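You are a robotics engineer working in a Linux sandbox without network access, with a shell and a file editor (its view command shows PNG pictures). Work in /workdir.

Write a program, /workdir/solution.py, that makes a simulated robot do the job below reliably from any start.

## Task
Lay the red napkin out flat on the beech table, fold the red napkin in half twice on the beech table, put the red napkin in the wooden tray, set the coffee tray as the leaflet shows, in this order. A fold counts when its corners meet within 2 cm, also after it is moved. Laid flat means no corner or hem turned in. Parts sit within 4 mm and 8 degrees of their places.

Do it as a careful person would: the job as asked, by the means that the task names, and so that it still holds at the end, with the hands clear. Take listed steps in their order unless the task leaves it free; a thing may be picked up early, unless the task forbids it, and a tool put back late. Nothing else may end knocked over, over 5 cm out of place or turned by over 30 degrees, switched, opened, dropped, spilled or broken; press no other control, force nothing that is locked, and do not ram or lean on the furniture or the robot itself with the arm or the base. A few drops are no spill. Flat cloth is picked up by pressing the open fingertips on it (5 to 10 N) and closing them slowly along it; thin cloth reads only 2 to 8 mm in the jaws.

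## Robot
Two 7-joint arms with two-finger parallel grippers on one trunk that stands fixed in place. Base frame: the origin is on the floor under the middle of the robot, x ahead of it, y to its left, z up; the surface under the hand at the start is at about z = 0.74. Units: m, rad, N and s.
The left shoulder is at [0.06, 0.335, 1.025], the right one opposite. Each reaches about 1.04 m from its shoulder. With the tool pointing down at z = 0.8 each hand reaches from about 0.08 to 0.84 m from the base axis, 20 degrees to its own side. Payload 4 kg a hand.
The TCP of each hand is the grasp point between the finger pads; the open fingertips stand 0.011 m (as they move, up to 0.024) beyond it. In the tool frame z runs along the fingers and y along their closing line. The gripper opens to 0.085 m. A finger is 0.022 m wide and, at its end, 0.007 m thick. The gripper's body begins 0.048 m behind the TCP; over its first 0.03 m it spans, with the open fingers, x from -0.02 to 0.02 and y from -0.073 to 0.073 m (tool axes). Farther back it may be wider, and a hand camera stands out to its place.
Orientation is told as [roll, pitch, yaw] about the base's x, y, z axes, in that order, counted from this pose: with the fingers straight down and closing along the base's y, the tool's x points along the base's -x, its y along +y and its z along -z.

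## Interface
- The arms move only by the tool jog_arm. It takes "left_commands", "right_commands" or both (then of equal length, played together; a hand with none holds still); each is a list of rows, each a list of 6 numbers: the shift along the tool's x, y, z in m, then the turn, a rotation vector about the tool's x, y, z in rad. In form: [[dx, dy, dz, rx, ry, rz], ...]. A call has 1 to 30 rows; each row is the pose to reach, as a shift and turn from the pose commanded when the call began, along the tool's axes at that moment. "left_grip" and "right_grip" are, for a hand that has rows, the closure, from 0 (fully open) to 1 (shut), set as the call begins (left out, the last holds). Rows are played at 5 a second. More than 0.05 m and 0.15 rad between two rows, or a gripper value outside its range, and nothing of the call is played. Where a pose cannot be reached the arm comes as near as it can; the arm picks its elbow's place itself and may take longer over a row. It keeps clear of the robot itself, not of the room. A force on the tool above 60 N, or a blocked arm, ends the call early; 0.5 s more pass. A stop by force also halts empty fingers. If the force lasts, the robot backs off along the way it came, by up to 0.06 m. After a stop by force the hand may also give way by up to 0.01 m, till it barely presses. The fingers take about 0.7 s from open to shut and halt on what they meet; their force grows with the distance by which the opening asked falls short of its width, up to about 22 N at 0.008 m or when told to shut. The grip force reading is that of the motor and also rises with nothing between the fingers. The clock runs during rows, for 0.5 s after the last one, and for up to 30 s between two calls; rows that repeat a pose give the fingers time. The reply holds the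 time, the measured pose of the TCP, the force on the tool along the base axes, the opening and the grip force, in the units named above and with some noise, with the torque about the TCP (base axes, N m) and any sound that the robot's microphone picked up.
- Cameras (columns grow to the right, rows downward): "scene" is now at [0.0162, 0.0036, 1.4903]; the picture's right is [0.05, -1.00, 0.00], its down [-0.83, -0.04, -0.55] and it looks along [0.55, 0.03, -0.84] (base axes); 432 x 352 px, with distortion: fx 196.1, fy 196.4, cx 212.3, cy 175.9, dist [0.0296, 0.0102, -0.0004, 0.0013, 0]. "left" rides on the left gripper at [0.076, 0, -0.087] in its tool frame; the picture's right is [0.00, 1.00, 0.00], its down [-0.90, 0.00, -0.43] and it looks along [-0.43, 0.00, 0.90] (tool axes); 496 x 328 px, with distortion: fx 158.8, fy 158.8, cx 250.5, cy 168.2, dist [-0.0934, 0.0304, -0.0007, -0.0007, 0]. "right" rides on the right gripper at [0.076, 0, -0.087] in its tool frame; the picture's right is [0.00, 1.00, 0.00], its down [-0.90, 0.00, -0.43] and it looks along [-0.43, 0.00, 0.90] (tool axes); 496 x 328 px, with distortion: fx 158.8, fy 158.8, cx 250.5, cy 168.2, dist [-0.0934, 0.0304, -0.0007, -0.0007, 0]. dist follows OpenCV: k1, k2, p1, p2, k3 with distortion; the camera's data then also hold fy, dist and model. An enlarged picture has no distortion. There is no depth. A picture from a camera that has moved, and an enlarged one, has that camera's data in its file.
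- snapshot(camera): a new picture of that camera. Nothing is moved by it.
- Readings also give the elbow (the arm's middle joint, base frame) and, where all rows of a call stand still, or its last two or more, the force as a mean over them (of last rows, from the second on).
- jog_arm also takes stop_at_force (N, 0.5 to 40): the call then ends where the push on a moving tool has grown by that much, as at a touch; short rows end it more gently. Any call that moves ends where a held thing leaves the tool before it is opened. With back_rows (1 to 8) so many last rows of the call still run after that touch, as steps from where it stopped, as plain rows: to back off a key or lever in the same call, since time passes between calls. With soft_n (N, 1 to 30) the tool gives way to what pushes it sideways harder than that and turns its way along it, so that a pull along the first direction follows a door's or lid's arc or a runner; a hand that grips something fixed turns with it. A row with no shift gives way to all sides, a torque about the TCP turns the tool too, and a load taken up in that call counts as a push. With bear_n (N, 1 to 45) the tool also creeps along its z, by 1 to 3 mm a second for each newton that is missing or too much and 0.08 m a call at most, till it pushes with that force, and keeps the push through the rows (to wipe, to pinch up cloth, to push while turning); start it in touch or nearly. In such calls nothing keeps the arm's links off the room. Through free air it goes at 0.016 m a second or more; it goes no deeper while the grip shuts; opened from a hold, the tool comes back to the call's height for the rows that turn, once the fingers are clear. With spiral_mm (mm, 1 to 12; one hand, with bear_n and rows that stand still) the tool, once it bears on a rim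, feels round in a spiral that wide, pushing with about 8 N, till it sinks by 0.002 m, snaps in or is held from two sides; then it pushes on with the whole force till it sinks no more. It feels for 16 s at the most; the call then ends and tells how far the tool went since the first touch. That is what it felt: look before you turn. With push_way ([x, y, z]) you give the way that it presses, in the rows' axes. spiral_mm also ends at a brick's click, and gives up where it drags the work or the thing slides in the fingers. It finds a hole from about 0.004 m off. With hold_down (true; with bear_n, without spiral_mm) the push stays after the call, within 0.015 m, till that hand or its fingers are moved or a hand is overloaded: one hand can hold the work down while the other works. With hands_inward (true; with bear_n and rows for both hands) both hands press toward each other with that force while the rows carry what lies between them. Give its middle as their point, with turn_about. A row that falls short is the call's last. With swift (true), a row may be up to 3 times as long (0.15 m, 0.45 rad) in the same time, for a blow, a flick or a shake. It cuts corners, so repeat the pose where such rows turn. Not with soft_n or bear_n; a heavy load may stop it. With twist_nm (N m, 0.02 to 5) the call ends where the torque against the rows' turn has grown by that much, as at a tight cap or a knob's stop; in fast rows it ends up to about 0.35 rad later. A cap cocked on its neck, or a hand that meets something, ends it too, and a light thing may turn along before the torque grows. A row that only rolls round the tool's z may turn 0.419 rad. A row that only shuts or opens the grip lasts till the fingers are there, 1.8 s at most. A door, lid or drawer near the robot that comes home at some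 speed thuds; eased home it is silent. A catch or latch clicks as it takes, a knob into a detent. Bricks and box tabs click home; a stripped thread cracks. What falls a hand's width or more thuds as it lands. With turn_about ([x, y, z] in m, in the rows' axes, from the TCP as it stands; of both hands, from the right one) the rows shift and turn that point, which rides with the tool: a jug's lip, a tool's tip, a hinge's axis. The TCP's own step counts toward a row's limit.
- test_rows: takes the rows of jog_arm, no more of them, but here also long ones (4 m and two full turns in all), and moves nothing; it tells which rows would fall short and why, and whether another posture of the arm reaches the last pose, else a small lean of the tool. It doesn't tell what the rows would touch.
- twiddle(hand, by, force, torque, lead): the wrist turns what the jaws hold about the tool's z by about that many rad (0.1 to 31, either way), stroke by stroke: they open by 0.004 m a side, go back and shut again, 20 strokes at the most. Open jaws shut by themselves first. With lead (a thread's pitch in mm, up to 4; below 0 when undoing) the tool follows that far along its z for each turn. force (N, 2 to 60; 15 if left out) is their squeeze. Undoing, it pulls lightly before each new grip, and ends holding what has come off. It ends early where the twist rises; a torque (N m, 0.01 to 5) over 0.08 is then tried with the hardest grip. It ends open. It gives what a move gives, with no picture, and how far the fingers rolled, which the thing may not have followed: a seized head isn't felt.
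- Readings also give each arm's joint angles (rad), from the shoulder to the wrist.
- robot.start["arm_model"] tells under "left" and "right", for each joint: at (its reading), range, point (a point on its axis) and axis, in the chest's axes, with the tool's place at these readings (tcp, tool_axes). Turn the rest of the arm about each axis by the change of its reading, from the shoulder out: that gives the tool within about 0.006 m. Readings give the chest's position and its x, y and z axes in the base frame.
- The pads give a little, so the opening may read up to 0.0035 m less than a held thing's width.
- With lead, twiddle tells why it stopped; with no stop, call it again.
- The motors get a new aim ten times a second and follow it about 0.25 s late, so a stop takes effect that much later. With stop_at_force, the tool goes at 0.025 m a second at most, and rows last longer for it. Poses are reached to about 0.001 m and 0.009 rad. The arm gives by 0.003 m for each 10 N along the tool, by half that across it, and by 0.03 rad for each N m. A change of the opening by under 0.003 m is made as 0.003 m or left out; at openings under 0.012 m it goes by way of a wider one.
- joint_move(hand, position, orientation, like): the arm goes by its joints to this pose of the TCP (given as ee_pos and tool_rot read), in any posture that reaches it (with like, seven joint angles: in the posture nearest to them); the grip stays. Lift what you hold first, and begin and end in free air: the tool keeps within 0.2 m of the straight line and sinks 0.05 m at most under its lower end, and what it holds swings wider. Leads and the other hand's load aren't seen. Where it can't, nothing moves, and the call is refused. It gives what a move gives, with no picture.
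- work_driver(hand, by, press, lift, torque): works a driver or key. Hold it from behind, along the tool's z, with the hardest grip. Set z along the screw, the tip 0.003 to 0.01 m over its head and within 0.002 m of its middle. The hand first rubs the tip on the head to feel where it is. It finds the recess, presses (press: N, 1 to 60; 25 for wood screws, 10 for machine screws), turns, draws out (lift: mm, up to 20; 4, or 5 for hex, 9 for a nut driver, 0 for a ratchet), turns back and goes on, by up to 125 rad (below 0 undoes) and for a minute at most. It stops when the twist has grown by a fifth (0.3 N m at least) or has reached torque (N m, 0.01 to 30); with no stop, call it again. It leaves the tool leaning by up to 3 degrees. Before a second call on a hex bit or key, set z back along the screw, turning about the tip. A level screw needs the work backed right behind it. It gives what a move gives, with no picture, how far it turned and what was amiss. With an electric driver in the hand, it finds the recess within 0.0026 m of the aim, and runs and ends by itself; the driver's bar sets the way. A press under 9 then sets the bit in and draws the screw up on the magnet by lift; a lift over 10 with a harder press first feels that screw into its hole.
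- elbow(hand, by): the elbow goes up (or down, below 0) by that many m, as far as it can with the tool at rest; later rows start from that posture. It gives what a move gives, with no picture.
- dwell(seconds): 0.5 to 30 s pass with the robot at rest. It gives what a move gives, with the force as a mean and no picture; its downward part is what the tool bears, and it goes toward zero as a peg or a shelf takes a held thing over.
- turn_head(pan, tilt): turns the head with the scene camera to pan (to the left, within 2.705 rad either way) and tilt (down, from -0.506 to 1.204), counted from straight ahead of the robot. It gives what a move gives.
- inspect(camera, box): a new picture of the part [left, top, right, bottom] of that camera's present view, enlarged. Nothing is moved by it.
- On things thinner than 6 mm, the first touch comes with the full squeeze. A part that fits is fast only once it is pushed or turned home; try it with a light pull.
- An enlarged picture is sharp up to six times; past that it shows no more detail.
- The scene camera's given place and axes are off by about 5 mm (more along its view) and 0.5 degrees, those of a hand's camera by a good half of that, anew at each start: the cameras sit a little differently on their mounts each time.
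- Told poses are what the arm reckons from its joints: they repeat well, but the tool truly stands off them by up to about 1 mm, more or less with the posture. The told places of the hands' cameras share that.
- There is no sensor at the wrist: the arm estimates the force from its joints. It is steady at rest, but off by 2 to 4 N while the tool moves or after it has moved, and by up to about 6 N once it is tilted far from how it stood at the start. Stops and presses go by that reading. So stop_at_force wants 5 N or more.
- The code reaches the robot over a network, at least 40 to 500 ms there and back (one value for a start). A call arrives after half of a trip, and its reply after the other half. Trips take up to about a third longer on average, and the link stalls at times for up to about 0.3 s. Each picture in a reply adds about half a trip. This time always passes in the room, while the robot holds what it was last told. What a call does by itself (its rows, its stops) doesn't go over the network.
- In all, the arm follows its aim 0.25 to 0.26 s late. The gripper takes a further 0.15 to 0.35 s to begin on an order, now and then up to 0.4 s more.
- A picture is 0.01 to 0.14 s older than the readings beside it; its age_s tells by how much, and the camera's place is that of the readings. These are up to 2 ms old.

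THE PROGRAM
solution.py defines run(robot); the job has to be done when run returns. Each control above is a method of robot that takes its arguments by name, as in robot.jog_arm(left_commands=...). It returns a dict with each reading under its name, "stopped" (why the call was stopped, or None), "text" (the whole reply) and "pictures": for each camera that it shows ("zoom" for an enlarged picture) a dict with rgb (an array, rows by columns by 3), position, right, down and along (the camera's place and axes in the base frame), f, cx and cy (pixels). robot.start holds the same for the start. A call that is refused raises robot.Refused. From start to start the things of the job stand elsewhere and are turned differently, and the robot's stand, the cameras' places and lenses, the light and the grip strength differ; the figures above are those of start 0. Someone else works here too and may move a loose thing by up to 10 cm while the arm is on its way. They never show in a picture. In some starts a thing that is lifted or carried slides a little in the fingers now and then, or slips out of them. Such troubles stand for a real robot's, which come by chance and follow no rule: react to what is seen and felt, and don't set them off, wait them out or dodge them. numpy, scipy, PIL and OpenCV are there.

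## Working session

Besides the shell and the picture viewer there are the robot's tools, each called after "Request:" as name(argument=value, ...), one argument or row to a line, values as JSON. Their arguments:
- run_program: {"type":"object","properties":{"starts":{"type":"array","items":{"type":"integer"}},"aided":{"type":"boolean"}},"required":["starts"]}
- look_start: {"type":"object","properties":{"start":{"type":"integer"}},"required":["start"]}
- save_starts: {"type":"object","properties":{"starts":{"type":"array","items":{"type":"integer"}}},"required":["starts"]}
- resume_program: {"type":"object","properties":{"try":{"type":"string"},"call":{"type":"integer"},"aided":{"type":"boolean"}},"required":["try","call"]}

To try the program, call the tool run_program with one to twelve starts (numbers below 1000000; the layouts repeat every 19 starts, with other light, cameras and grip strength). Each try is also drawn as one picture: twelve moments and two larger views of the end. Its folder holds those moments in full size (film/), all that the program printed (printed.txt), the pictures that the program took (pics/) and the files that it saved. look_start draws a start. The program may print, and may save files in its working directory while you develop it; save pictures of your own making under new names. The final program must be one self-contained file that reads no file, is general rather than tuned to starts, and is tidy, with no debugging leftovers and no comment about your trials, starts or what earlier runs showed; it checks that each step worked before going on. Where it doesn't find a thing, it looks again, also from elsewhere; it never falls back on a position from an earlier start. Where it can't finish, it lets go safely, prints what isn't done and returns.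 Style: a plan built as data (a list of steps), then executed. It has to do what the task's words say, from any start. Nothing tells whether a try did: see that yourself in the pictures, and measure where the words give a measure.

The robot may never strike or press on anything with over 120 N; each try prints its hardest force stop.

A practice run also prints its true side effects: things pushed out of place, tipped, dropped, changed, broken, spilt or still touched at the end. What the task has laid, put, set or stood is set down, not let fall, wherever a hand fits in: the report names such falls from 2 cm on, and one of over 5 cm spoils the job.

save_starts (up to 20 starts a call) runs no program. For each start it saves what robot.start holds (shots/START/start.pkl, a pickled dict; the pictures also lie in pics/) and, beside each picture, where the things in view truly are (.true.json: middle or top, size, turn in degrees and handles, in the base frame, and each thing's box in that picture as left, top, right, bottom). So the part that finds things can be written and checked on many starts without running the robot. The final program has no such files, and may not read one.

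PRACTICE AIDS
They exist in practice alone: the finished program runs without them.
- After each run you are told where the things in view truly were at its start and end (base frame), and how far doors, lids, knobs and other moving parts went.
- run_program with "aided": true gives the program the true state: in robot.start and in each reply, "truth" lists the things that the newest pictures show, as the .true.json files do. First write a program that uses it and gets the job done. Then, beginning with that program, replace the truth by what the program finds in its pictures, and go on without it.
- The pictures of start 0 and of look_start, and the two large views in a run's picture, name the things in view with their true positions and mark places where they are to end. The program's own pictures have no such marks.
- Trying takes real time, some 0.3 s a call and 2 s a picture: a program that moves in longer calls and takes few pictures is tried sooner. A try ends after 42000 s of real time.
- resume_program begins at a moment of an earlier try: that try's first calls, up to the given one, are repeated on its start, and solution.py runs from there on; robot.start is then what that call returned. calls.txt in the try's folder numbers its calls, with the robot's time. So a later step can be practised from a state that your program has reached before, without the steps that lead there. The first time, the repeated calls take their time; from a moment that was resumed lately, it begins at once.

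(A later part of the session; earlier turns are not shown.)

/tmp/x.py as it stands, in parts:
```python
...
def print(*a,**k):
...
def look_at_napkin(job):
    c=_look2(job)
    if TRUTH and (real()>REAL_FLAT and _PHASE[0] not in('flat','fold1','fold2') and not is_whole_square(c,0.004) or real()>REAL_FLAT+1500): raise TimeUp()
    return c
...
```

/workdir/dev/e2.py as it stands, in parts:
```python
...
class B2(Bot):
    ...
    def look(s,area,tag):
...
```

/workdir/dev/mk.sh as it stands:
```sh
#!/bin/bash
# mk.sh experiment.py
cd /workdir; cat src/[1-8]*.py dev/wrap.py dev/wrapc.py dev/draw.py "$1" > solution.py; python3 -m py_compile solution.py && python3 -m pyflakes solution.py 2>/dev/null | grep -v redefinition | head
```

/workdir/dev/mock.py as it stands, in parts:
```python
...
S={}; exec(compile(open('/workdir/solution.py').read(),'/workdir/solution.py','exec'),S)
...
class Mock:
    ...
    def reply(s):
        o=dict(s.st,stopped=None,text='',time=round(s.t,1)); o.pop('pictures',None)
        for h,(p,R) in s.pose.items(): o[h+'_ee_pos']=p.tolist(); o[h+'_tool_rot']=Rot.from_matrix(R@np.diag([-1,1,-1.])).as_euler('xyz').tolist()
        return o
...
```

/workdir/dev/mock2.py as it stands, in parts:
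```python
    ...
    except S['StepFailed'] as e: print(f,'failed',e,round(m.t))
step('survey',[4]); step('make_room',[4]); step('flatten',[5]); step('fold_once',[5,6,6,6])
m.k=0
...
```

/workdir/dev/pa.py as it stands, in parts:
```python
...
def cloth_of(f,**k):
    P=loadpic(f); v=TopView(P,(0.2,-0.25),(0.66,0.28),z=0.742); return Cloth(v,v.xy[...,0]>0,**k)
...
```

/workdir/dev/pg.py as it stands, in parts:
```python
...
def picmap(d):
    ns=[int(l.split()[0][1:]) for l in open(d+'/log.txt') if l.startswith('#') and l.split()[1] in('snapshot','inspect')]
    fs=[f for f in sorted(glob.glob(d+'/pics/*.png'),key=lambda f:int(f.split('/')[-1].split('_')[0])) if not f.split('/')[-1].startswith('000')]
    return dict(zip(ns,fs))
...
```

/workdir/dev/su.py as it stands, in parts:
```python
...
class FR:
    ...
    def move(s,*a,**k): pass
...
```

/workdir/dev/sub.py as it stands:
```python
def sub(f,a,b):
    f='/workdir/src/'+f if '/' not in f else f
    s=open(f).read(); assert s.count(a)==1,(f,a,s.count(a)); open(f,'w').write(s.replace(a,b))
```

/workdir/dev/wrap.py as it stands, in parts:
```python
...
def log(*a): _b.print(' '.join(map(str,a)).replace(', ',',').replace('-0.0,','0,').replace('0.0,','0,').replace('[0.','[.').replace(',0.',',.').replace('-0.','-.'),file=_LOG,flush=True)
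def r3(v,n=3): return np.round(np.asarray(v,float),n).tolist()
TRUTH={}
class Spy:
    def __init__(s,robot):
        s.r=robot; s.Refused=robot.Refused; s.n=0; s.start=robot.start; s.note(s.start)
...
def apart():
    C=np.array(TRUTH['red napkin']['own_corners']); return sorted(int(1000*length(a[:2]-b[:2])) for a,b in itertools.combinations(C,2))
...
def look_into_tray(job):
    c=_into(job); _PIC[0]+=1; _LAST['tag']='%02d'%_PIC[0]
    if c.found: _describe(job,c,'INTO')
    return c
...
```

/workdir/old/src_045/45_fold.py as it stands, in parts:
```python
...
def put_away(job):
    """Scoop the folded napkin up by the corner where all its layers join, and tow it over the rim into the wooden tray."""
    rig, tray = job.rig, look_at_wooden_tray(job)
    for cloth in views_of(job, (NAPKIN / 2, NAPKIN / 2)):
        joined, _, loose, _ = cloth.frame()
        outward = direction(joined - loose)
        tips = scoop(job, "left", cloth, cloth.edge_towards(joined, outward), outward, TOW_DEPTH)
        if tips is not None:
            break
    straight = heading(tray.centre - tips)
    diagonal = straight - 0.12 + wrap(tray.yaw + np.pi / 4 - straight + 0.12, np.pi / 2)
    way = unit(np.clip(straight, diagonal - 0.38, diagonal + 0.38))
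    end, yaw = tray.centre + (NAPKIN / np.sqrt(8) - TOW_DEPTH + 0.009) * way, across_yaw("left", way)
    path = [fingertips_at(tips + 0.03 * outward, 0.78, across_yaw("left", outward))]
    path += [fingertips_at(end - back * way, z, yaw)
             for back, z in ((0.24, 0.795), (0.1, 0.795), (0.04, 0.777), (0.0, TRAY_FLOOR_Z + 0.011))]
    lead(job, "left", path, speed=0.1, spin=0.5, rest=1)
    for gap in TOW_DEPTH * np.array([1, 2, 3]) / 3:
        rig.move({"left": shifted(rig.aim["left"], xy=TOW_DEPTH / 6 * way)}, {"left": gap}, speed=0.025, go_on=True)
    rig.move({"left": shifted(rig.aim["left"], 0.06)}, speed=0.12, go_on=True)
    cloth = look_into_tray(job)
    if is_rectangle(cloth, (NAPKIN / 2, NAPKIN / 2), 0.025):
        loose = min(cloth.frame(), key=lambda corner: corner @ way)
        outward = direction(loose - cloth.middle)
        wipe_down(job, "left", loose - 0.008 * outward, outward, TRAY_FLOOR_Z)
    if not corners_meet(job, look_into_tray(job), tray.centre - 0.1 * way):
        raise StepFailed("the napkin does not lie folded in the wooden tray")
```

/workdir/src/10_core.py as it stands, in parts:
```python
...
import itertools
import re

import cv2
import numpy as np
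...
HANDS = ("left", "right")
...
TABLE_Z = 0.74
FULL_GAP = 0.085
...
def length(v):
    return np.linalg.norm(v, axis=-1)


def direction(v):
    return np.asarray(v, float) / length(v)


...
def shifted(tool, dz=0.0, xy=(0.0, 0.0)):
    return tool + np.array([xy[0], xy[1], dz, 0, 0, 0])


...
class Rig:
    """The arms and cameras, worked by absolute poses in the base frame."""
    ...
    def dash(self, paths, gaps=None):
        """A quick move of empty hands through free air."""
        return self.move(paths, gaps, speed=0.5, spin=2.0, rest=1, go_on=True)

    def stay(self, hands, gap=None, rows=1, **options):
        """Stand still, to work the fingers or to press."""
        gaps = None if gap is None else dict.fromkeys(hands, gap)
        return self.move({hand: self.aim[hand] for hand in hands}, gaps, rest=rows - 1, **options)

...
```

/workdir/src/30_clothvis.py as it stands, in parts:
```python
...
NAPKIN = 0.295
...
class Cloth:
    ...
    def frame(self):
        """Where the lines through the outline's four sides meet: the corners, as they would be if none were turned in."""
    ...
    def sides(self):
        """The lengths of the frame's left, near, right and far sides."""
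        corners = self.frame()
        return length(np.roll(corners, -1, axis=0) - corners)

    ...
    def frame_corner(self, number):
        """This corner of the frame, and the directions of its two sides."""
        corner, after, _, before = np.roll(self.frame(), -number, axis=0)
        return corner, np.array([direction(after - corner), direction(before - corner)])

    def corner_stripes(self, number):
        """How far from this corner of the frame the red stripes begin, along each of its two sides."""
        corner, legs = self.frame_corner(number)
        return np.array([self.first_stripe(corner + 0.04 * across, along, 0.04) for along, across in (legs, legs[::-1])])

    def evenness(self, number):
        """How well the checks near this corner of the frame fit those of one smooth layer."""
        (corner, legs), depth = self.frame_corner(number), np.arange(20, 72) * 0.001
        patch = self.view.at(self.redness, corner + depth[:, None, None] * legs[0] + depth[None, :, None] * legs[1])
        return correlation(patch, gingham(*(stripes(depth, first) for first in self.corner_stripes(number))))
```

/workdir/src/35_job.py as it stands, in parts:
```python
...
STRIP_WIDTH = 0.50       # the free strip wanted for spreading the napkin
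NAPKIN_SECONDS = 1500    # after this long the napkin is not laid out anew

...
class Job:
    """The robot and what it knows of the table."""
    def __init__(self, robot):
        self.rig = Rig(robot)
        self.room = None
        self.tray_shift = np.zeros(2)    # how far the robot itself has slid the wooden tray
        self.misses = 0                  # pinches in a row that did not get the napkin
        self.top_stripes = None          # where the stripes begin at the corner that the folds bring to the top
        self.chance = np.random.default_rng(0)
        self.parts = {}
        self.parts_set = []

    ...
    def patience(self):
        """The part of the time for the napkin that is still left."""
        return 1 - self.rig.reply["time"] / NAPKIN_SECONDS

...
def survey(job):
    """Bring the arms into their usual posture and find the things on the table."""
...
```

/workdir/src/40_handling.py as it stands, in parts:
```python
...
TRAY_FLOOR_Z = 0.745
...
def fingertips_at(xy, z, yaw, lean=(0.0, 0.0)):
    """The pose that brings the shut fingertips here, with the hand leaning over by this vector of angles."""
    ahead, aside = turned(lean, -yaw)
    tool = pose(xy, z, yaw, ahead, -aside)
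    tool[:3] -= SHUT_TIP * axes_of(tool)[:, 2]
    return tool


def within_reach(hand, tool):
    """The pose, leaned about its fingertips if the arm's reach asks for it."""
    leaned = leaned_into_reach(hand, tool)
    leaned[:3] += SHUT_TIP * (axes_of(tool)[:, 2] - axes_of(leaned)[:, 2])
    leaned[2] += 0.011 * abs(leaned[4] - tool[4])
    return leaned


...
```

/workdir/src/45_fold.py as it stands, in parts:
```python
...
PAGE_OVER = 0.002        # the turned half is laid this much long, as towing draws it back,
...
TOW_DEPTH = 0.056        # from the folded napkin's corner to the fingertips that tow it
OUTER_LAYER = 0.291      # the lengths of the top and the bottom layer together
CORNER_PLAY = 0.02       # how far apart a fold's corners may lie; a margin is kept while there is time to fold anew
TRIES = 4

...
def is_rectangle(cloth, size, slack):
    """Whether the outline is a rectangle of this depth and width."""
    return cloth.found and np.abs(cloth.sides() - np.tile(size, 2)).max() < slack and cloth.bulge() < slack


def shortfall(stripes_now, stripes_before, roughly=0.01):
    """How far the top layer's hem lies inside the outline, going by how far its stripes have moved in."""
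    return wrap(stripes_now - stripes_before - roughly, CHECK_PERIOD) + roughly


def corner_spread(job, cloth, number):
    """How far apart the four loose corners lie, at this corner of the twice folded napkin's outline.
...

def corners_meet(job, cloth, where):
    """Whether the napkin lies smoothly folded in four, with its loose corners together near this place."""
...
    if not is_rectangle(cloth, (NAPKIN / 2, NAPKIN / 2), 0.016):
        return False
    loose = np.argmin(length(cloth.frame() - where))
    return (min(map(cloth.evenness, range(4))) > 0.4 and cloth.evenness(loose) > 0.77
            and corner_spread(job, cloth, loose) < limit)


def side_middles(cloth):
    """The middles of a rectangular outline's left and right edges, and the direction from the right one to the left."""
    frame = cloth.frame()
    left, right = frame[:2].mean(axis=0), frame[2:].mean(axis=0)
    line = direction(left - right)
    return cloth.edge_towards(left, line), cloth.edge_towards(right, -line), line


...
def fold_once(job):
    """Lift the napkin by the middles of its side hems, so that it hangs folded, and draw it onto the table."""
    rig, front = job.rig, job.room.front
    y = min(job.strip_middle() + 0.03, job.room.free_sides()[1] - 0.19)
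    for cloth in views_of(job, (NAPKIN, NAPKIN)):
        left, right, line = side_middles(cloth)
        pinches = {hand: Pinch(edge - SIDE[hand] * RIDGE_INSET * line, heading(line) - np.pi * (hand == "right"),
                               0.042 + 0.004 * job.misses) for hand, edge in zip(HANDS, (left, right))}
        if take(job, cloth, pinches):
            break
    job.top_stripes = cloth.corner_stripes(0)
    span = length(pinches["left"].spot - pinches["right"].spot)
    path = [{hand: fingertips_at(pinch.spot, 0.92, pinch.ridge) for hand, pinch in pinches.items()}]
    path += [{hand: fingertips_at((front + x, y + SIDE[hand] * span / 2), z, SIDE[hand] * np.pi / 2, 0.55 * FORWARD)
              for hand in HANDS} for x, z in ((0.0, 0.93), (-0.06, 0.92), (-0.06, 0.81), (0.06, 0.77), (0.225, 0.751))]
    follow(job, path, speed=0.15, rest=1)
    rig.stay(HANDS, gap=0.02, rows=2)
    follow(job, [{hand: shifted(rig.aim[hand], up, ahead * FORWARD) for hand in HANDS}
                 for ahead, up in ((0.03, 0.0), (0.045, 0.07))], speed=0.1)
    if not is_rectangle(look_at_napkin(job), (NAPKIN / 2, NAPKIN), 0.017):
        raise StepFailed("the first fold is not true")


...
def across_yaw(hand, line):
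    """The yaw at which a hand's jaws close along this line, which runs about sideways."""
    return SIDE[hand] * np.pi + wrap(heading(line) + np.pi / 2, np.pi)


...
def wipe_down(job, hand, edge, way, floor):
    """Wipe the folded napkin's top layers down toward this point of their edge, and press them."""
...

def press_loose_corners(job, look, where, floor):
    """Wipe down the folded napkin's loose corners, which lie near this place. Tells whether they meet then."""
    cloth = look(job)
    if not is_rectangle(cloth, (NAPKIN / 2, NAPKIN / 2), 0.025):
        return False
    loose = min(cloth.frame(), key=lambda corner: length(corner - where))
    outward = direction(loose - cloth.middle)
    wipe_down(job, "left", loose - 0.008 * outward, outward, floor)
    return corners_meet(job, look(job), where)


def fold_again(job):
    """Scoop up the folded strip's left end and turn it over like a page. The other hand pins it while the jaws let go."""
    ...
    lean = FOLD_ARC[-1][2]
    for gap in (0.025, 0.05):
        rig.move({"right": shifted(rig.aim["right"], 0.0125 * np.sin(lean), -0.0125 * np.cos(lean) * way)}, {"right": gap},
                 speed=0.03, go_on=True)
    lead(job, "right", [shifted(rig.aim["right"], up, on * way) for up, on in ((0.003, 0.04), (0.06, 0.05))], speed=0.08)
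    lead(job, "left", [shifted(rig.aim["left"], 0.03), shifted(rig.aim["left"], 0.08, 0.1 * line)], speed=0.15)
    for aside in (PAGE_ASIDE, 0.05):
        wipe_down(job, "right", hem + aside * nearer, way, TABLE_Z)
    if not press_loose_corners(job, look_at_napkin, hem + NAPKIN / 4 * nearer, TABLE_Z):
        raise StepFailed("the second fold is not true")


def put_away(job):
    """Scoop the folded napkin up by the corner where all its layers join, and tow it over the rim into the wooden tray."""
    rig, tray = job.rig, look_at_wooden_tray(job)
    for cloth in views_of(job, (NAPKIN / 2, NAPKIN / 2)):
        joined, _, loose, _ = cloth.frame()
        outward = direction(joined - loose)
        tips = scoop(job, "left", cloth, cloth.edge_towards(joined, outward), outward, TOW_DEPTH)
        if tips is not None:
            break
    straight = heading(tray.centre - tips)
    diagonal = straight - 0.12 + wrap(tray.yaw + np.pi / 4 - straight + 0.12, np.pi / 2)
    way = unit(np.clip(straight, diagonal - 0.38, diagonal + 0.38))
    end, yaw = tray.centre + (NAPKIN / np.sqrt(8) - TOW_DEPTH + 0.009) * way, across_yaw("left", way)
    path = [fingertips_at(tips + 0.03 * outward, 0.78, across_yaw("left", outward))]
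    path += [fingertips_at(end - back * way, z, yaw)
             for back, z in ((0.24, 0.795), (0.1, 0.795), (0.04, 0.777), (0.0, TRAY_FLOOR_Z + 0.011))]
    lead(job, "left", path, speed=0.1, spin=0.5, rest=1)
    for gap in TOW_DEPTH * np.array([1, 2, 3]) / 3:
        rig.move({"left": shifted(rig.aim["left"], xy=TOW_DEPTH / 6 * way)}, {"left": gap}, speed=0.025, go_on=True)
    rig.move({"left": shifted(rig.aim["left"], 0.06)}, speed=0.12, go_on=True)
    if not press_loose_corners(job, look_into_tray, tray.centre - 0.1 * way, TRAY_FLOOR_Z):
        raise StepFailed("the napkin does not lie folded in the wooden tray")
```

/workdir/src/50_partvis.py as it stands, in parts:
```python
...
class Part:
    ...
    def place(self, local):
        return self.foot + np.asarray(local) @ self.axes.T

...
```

```bash
cd /workdir; for d in 048_start129 049_start126; do echo $d; ls runs/$d; head -3 runs/$d/calls.txt | cut -c1-200; tail -2 runs/$d/calls.txt | cut -c1-200; head -5 runs/$d/log.txt | cut -c1-200; done; grep -n "PRINT" runs/052_start148/log.txt | cut -c1-120; grep -n -B3 "^LOOK 1[12] " runs/052_start148/log.txt | cut -c1-150; grep -n " 25[0-9]\.\| 24[0-9]\.\| 29[0-9]\.\| 28[0-9]\." runs/052_start148/calls.txt | cut -c1-150 | head -50; ls -t dev | head -20
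```

```text
048_start129
calls.txt
film
film.png
printed.txt
solution.py
1 1.2 s turn_head
2 5.9 s dwell
1 1.2 s turn_head
2 5.9 s dwell
049_start126
calls.txt
film
film.png
printed.txt
solution.py
1 1.1 s turn_head
2 5.7 s dwell
1 1.1 s turn_head
2 5.7 s dwell
9:PRINT 5 s,done: find the things on the table real 27
20:PRINT 20 s,done: make room for the napkin real 97
148:PRINT 162 s,done: lay the napkin out flat real 3253
170:PRINT 189 s,done: fold the napkin in half real 3920
231:PRINT 253 s,done: fold the napkin in half again real 4541
272:PRINT 293 s,done: put the napkin in the wooden tray real 4888
404:PRINT time up 469.6 real 6733
214-#140 jog_ 2 {} t 235.4  R [.317,-.055,.827] [0,0,-3.13] F[0,1.0,-.0] gap 0.0 q[.5,.5,-.4,2.0,.4,.6,-1.2]
215-#141 jog_ 9 {'swift': True} t 240.1  L [.421,.399,1.029] [0,0,1.57] F[-1.0,1.0,-2.0] gap 0.0 q[-.8,.2,-.7,1.7,.2,1.3,1.6] R [.419,-.421,1.029] [0,
216-#142 inspect scene
217:LOOK 11 call 142 t 240.1 area 0.269 hem 0.38 sides [.15,.155,.154,.15] bulge 0.007 blunt [-1,6,2,5] corners [([.446,.066],.77,1),([.295,.07],.76,1
--
224-#147 jog_ 2 {} t 248.9  L [.309,-.068,.821] [0,0,2.38] F[1.0,-1.0,-1.0] gap 0.0 q[1.0,.6,0,1.7,0,.8,-.2]
225-#148 jog_ 8 {'swift': True} t 252.7  L [.418,.4,1.029] [0,0,1.57] F[0,0,-2.0] gap 0.0 q[-.8,.2,-.8,1.7,.2,1.3,1.6]
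226-#149 inspect scene
227:LOOK 12 call 149 t 252.7 area 0.269 hem 0.37 sides [.15,.155,.154,.152] bulge 0.007 blunt [-1,6,2,6] corners [([.446,.066],.78,1),([.295,.069],.74
141:141 240.1 s jog_arm
142:142 240.2 s inspect
143:143 240.4 s snapshot
144:144 243.9 s jog_arm
145:145 246.4 s jog_arm
146:146 247.8 s jog_arm
147:147 248.9 s jog_arm
148:148 252.7 s jog_arm
149:149 252.7 s inspect
150:150 254.1 s jog_arm
151:151 254.1 s snapshot
152:152 255.9 s jog_arm
153:153 256.0 s inspect
154:154 259.6 s jog_arm
155:155 259.7 s snapshot
165:165 280.1 s jog_arm
166:166 281.3 s jog_arm
167:167 283.2 s jog_arm
168:168 283.3 s snapshot
169:169 283.6 s inspect
170:170 283.8 s snapshot
171:171 285.7 s jog_arm
172:172 288.2 s jog_arm
173:173 289.6 s jog_arm
174:174 290.6 s jog_arm
175:175 292.7 s jog_arm
176:176 292.7 s snapshot
177:177 293.1 s inspect
178:178 295.4 s jog_arm
179:179 295.4 s inspect
180:180 295.6 s inspect
181:181 297.7 s jog_arm
182:182 297.8 s snapshot
183:183 298.1 s inspect
est.py
f1est.py
f1tab.py
lat.py
pl.py
pe.py
pa.py
fs.py
pm.py
wd.py
mock2.py
wrap.py
ev.py
cmpmask.py
stk.py
col.py
seq.py
tr.py
pg.py
zq.pyhead: cannot open 'runs/048_start129/log.txt' for reading: No such file or directory
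head: cannot open 'runs/049_start126/log.txt' for reading: No such file or directory
```

```bash
cd /workdir; cp -r src old/src_052; cat > /tmp/ts.py <<'EOF'
exec(open('/workdir/dev/pa.py').read().rsplit("if __name__",1)[0])
pm=picmap('/workdir/runs/052_start148'); L=open('/workdir/runs/052_start148/log.txt').read().split('\n')
l=[x for x in L if x.startswith('LOOK 08')][0]; print(cloth_of(pm[int(l.split()[3])]).corner_stripes(0))
EOF
python3 /tmp/ts.py; cat > dev/wx.py <<'EOF'


def draw_top_layer(job, cloth, number, shift, floor, force=5, inset=0.035):
    rig = job.rig
    corner, legs = cloth.frame_corner(number)
    inward = legs.sum(axis=0)
    first = within_reach("left", fingertips_at(corner + inset * inward, floor + 0.01, across_yaw("left", -inward)))
    rig.dash({"left": shifted(first, 0.05)}, {"left": 0.0})
    rig.move({"left": first}, speed=0.1)
    rig.move({"left": [first] * 4 + [shifted(first, xy=-np.asarray(shift) @ legs)]}, speed=0.025, rest=2, bear_n=force)
    rig.move({"left": shifted(rig.aim["left"], 0.06)}, speed=0.15, go_on=True)

def report(job,tag,look,where):
    c=look(job); n=int(np.argmin(length(c.frame()-where))); corner,legs=c.frame_corner(n)
    C=np.array(TRUTH['red napkin']['own_corners']); top=shortfall(c.corner_stripes(n),job.top_stripes)
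    print(tag,'t%.0f'%job.rig.reply['time'],'top',r3(1000*top,0),'est %.0f'%(1000*corner_spread(job,c,n)),'ev %.2f'%c.evenness(n),'mid',r3(c.middle),'C',r3(1000*np.c_[(C[:,:2]-C[:,:2].mean(0))@legs.T,C[:,2]-0.74],0),'mean',r3(C[:,:2].mean(0)),apart()[-1])
    return c,n,top

def run(robot):
    job=Job(Spy(robot)); job.rig.stay(HANDS,gap=FULL_GAP)
    try:
        survey(job); job.top_stripes=np.array(TOPS); where=np.array([0.29,-0.08])
        c,n,top=report(job,'start',look_at_napkin,where)
        draw_top_layer(job,c,n,(0,0.01),TABLE_Z); c,n,top=report(job,'along+10',look_at_napkin,where)
        draw_top_layer(job,c,n,(0.008,0),TABLE_Z); c,n,top=report(job,'near+8',look_at_napkin,where)
        draw_top_layer(job,c,n,(-0.006,-0.006),TABLE_Z,9); c,n,top=report(job,'back-6 9N',look_at_napkin,where)
        global press_loose_corners
        press_loose_corners=lambda *a:True
        put_away(job); where=np.array(TRUTH['red napkin']['own_corners'])[:,:2].mean(0)
        c,n,top=report(job,'towed',look_into_tray,where)
        for k in range(2):
            draw_top_layer(job,c,n,np.clip(top-0.002,0,0.012),TRAY_FLOOR_Z); c,n,top=report(job,'drawn',look_into_tray,where)
    except Exception: print(_tb.format_exc()[-600:])
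EOF
```

```text
[0.01668457 0.00491309]
```

```bash
cd /workdir; (echo; echo "TOPS=[0.01668,0.00491]"; cat dev/wx.py) > /tmp/x.py; dev/mk.sh /tmp/x.py; cat > /tmp/mk3.py <<'EOF'
import sys; sys.argv=['x']
exec(open('/workdir/dev/mock.py').read().split("if __name__")[0])
Z=sorted(glob.glob('/workdir/runs/040_start27/pics/*_zoom.png'))
m=Mock(8,[Z[9]]); S['TRUTH']['red napkin']=dict(own_corners=[[.3,-.07,.74]]*4,lies_open=.25,top_z=.75)
S['run'](m)
EOF
cd /tmp/mk; timeout 300 python3 /tmp/mk3.py 2>&1 | tail -20
```

```text
start t5 top [7.0, 10.0] est 15 ev 0.82 mid [0.385, 0.031] C [[0.0, 0.0, 0.0], [0.0, 0.0, 0.0], [0.0, 0.0, 0.0], [0.0, 0.0, 0.0]] mean [0.3, -0.07] 0
along+10 t14 top [7.0, 10.0] est 15 ev 0.82 mid [0.385, 0.031] C [[0.0, 0.0, 0.0], [0.0, 0.0, 0.0], [0.0, 0.0, 0.0], [0.0, 0.0, 0.0]] mean [0.3, -0.07] 0
near+8 t23 top [7.0, 10.0] est 15 ev 0.82 mid [0.385, 0.031] C [[0.0, 0.0, 0.0], [0.0, 0.0, 0.0], [0.0, 0.0, 0.0], [0.0, 0.0, 0.0]] mean [0.3, -0.07] 0
back-6 9N t31 top [7.0, 10.0] est 15 ev 0.82 mid [0.385, 0.031] C [[0.0, 0.0, 0.0], [0.0, 0.0, 0.0], [0.0, 0.0, 0.0], [0.0, 0.0, 0.0]] mean [0.3, -0.07] 0
e "/workdir/solution.py", line 2389, in report
    c=look(job); n=int(np.argmin(length(c.frame()-where))); corner,legs=c.frame_corner(n)
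                                        ~~~~~~~^^
  File "/workdir/solution.py", line 624, in frame
    ends = np.roll(self.quadrangle(), -1, axis=0)
                   ~~~~~~~~~~~~~~~^^
  File "/workdir/solution.py", line 619, in quadrangle
    yaw = wrap(np.radians(cv2.minAreaRect((1000 * self.outline).astype(np.float32))[2]), np.pi / 2)
                                                  ^^^^^^^^^^^^
AttributeError: 'Cloth' object has no attribute 'outline'
```

Request:
resume_program(
  try="052_start148",
  call=149,
  aided=true,
)

```text
start 148: the program ran to its end; ended at 342 s after 62 calls; force stops 0; side effects: guest basket was pushed out of place; picture: runs/054_start148/film.png
truly, at the start (base frame, m): red napkin middle [0.353, -0.018, 0.762], its own corners [[0.359, -0.01, 0.74], [0.462, -0.035, 0.744], [0.319, -0.063, 0.777], [0.214, 0.016, 0.741]], 24% lying open; beech table top [0.6, 0.03, 0.74], turned -90.0 degrees; wooden tray inside top [0.431, 0.234, 0.745], turned -85.0 degrees; copper coffee tray middle [0.31, -0.3, 0.745], turned -90.0 degrees; coffee saucer middle [0.54, -0.227, 0.754], turned -78.0 degrees; small water tumbler middle [0.441, -0.219, 0.78], turned -78.0 degrees; brass sweet dish middle [0.462, -0.298, 0.757], turned -78.0 degrees; lemon cologne bottle middle [0.493, -0.353, 0.784], turned -78.0 degrees; guest cup middle [0.577, -0.352, 0.772], turned -78.0 degrees; domed dish lid middle [0.486, -0.415, 0.767], turned -78.0 degrees; wooden tray middle [0.431, 0.234, 0.754], turned -85.0 degrees; coffee tray leaflet middle [0.722, 0.065, 0.873], turned -94.0 degrees; crockery tray middle [0.52, -0.305, 0.744], turned -78.0 degrees
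truly, at the end (base frame, m): red napkin middle [0.449, 0.467, 0.749], its own corners [[0.429, 0.373, 0.746], [0.43, 0.377, 0.747], [0.435, 0.367, 0.748], [0.43, 0.375, 0.752]], 26% lying open; beech table top [0.6, 0.03, 0.74], turned -90.0 degrees; wooden tray inside top [0.433, 0.476, 0.745], turned -84.0 degrees; copper coffee tray middle [0.31, -0.3, 0.745], turned -90.0 degrees; coffee saucer middle [0.54, -0.227, 0.754], turned -78.0 degrees; small water tumbler middle [0.441, -0.219, 0.78], turned -78.0 degrees; brass sweet dish middle [0.462, -0.298, 0.757], turned -78.0 degrees; lemon cologne bottle middle [0.493, -0.353, 0.784], turned -78.0 degrees; guest cup middle [0.577, -0.352, 0.772], turned -78.0 degrees; domed dish lid middle [0.486, -0.415, 0.767], turned -78.0 degrees; wooden tray middle [0.433, 0.476, 0.754], turned -84.0 degrees; crockery tray middle [0.52, -0.305, 0.744], turned -78.0 degrees
start t261 top [7.0, 10.0] est 16 ev 0.91 mid [0.366, -0.012] C [[0.0, 3.0, 1.0], [1.0, 4.0, 2.0], [-2.0, -9.0, 1.0], [1.0, 2.0, 7.0]] mean [0.297, -0.074] 13
along+10 t272 top [7.0, 11.0] est 14 ev 0.90 mid [0.365, -0.02] C [[0.0, 3.0, 1.0], [1.0, 4.0, 2.0], [-2.0, -9.0, 1.0], [0.0, 2.0, 7.0]] mean [0.298, -0.083] 13
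near+8 t283 top [7.0, 11.0] est 14 ev 0.91 mid [0.361, -0.022] C [[0.0, 3.0, 1.0], [1.0, 4.0, 2.0], [-2.0, -9.0, 1.0], [0.0, 2.0, 7.0]] mean [0.291, -0.083] 13
back-6 9N t293 top [6.0, 11.0] est 14 ev 0.91 mid [0.365, -0.018] C [[1.0, 3.0, 1.0], [1.0, 4.0, 2.0], [-2.0, -9.0, 1.0], [0.0, 2.0, 8.0]] mean [0.295, -0.079] 13
towed t324 top [3.0, 9.0] est 12 ev 0.92 mid [0.449, 0.478] C [[-2.0, 2.0, 6.0], [1.0, 4.0, 7.0], [-0.0, -7.0, 8.0], [1.0, 2.0, 12.0]] mean [0.423, 0.385] 11
drawn t333 top [3.0, 9.0] est 14 ev 0.92 mid [0.45, 0.472] C [[-2.0, 1.0, 6.0], [1.0, 4.0, 7.0], [0.0, -7.0, 8.0], [0.0, 2.0, 12.0]] mean [0.427, 0.379] 10
drawn t342 top [3.0, 9.0] est 13 ev 0.92 mid [0.452, 0.467] C [[-2.0, 1.0, 6.0], [2.0, 4.0, 7.0], [-0.0, -7.0, 8.0], [0.0, 2.0, 12.0]] mean [0.431, 0.373] 11
```

```bash
cd /workdir; cat > /tmp/e.py <<'EOF'
exec(open('dev/sub.py').read())
sub('45_fold.py', '''def press_loose_corners(job, look, where, floor):
    """Wipe down the folded napkin's loose corners, which lie near this place. Tells whether they meet then."""
    cloth = look(job)
    if not is_rectangle(cloth, (NAPKIN / 2, NAPKIN / 2), 0.025):
        return False
    loose = min(cloth.frame(), key=lambda corner: length(corner - where))
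    outward = direction(loose - cloth.middle)
    wipe_down(job, "left", loose - 0.008 * outward, outward, floor)
    return corners_meet(job, look(job), where)


''', '')
sub('45_fold.py', '''    if not press_loose_corners(job, look_at_napkin, hem + NAPKIN / 4 * nearer, TABLE_Z):''',
'''    if not corners_meet(job, look_at_napkin(job), hem + NAPKIN / 4 * nearer, margin=0.0035):''')
sub('45_fold.py', '''    if not press_loose_corners(job, look_into_tray, tray.centre - 0.1 * way, TRAY_FLOOR_Z):''',
'''    cloth = look_into_tray(job)
    if is_rectangle(cloth, (NAPKIN / 2, NAPKIN / 2), 0.025):
        loose = min(cloth.frame(), key=lambda corner: corner @ way)
        outward = direction(loose - cloth.middle)
        wipe_down(job, "left", loose - 0.008 * outward, outward, TRAY_FLOOR_Z)
    if not corners_meet(job, look_into_tray(job), tray.centre - 0.1 * way, margin=0.001):''')
sub('45_fold.py', '''def corners_meet(job, cloth, where):
    """Whether the napkin lies smoothly folded in four, with its loose corners together near this place."""
    limit = CORNER_PLAY - 0.005 * np.clip(3 * job.patience(), 0, 1)
''', '''def corners_meet(job, cloth, where, margin):
    """Whether the napkin lies smoothly folded in four, with its loose corners together near this place.

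    The margin is kept for as long as there is time to fold anew.
    """
    limit = CORNER_PLAY - margin * np.clip(3 * job.patience(), 0, 1)
''')
sub('45_fold.py', "# how far apart a fold's corners may lie; a margin is kept while there is time to fold anew", "# how far apart a fold's corners may lie\nPLEAT = 0.0085           # a once folded napkin whose ends differ by more than this has a pleat in one of them")
sub('45_fold.py', "PAGE_SKEW = 0.005 ", "PAGE_SKEW = 0.006 ")
sub('45_fold.py', '''left and right edges, and the direction from the right one to the left."""''', '''left and right edges, and the direction of its near edge, leftward."""''')
sub('45_fold.py', "    line = direction(left - right)\n    return cloth.edge", "    line = direction(frame[1] - frame[2])\n    return cloth.edge")
sub('45_fold.py', '''    if not is_rectangle(look_at_napkin(job), (NAPKIN / 2, NAPKIN), 0.017):
''', '''    strip = look_at_napkin(job)
    if not is_rectangle(strip, (NAPKIN / 2, NAPKIN), 0.017) or np.ptp(strip.sides()[::2]) > PLEAT:
''')
sub('10_core.py', "import re\n", "import re\nimport time\n")
sub('35_job.py', "NAPKIN_SECONDS = 1500    # after this long the napkin is not laid out anew", "NAPKIN_SECONDS = 2400    # the napkin is not laid out anew after this long by the robot's clock,\nREAL_SECONDS = 17500     # nor after this much real time, so that the program ends of itself")
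sub('35_job.py', "        self.rig = Rig(robot)\n", "        self.rig = Rig(robot)\n        self.began = time.monotonic()\n")
sub('35_job.py', '''        return 1 - self.rig.reply["time"] / NAPKIN_SECONDS''', '''        return 1 - max(self.rig.reply["time"] / NAPKIN_SECONDS, (time.monotonic() - self.began) / REAL_SECONDS)''')
EOF
python3 /tmp/e.py; diff -r old/src_052 src; cat src/90_plan.py dev/wd.py > /tmp/x.py; dev/mk.sh /tmp/x.py; cd /tmp/mk; sed -i "s/step('flatten',\[5\]); //" /workdir/dev/mock2.py; timeout 500 python3 /workdir/dev/mock2.py 2>&1 | tail; cd /workdir; diff old/src_042/55_coffee.py src/55_coffee.py; diff old/src_042/50_partvis.py src/50_partvis.py; diff old/src_042/20_room.py src/20_room.py
```

```text
diff -r old/src_052/10_core.py src/10_core.py
5a6
> import time
diff -r old/src_052/35_job.py src/35_job.py
8c8,9
< NAPKIN_SECONDS = 1500    # after this long the napkin is not laid out anew
---
> NAPKIN_SECONDS = 2400    # the napkin is not laid out anew after this long by the robot's clock,
> REAL_SECONDS = 17500     # nor after this much real time, so that the program ends of itself
22a24
>         self.began = time.monotonic()
49c51
<         return 1 - self.rig.reply["time"] / NAPKIN_SECONDS
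---
>         return 1 - max(self.rig.reply["time"] / NAPKIN_SECONDS, (time.monotonic() - self.began) / REAL_SECONDS)
diff -r old/src_052/45_fold.py src/45_fold.py
9c9
< PAGE_SKEW = 0.005        # and this much toward the loose corners
---
> PAGE_SKEW = 0.006        # and this much toward the loose corners
12c12,13
< CORNER_PLAY = 0.02       # how far apart a fold's corners may lie; a margin is kept while there is time to fold anew
---
> CORNER_PLAY = 0.02       # how far apart a fold's corners may lie
> PLEAT = 0.0085           # a once folded napkin whose ends differ by more than this has a pleat in one of them
52,54c53,58
< def corners_meet(job, cloth, where):
<     """Whether the napkin lies smoothly folded in four, with its loose corners together near this place."""
<     limit = CORNER_PLAY - 0.005 * np.clip(3 * job.patience(), 0, 1)
---
> def corners_meet(job, cloth, where, margin):
>     """Whether the napkin lies smoothly folded in four, with its loose corners together near this place.
> 
>     The margin is kept for as long as there is time to fold anew.
>     """
>     limit = CORNER_PLAY - margin * np.clip(3 * job.patience(), 0, 1)
63c67
<     """The middles of a rectangular outline's left and right edges, and the direction from the right one to the left."""
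---
>     """The middles of a rectangular outline's left and right edges, and the direction of its near edge, leftward."""
66c70
<     line = direction(left - right)
---
>     line = direction(frame[1] - frame[2])
99c103,104
<     if not is_rectangle(look_at_napkin(job), (NAPKIN / 2, NAPKIN), 0.017):
---
>     strip = look_at_napkin(job)
>     if not is_rectangle(strip, (NAPKIN / 2, NAPKIN), 0.017) or np.ptp(strip.sides()[::2]) > PLEAT:
176,186d180
< def press_loose_corners(job, look, where, floor):
<     """Wipe down the folded napkin's loose corners, which lie near this place. Tells whether they meet then."""
<     cloth = look(job)
<     if not is_rectangle(cloth, (NAPKIN / 2, NAPKIN / 2), 0.025):
<         return False
<     loose = min(cloth.frame(), key=lambda corner: length(corner - where))
<     outward = direction(loose - cloth.middle)
<     wipe_down(job, "left", loose - 0.008 * outward, outward, floor)
<     return corners_meet(job, look(job), where)
< 
< 
214c208
<     if not press_loose_corners(job, look_at_napkin, hem + NAPKIN / 4 * nearer, TABLE_Z):
---
>     if not corners_meet(job, look_at_napkin(job), hem + NAPKIN / 4 * nearer, margin=0.0035):
238c232,237
<     if not press_loose_corners(job, look_into_tray, tray.centre - 0.1 * way, TRAY_FLOOR_Z):
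---
>     cloth = look_into_tray(job)
>     if is_rectangle(cloth, (NAPKIN / 2, NAPKIN / 2), 0.025):
>         loose = min(cloth.frame(), key=lambda corner: corner @ way)
>         outward = direction(loose - cloth.middle)
>         wipe_down(job, "left", loose - 0.008 * outward, outward, TRAY_FLOOR_Z)
>     if not corners_meet(job, look_into_tray(job), tray.centre - 0.1 * way, margin=0.001):
survey ok 3
make_room ok 15
fold_once ok 36
(est 15) fold_again ok 84
put_away failed the napkin does not lie folded in the wooden tray 110
53,54c53,55
<         return (50 * max(wrist_reach("right", tool) - 0.66, 0) + 3 * (not yaw_allowed("right", tool)) + blind
<                 + 30 * max(0.03 - near_leaflet, 0) + 0.1 * abs(tool[5] - now[5]))
---
>         leaned = leaned_into_reach("right", tool)
>         return (50 * max(wrist_reach("right", tool) - 0.66, beyond_reach("right", leaned)) + abs(leaned[4]) + blind
>                 + 3 * (not yaw_allowed("right", leaned)) + 30 * max(0.03 - near_leaflet, 0) + 0.1 * abs(tool[5] - now[5]))
120c121,123
<     if part.shape.period and name != "bottle":
---
>     if name == "bottle":
>         return read_label(job, part)
>     if part.shape.period:
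148,149d150
<             if part and name == "bottle":
<                 part = read_label(job, part)
```

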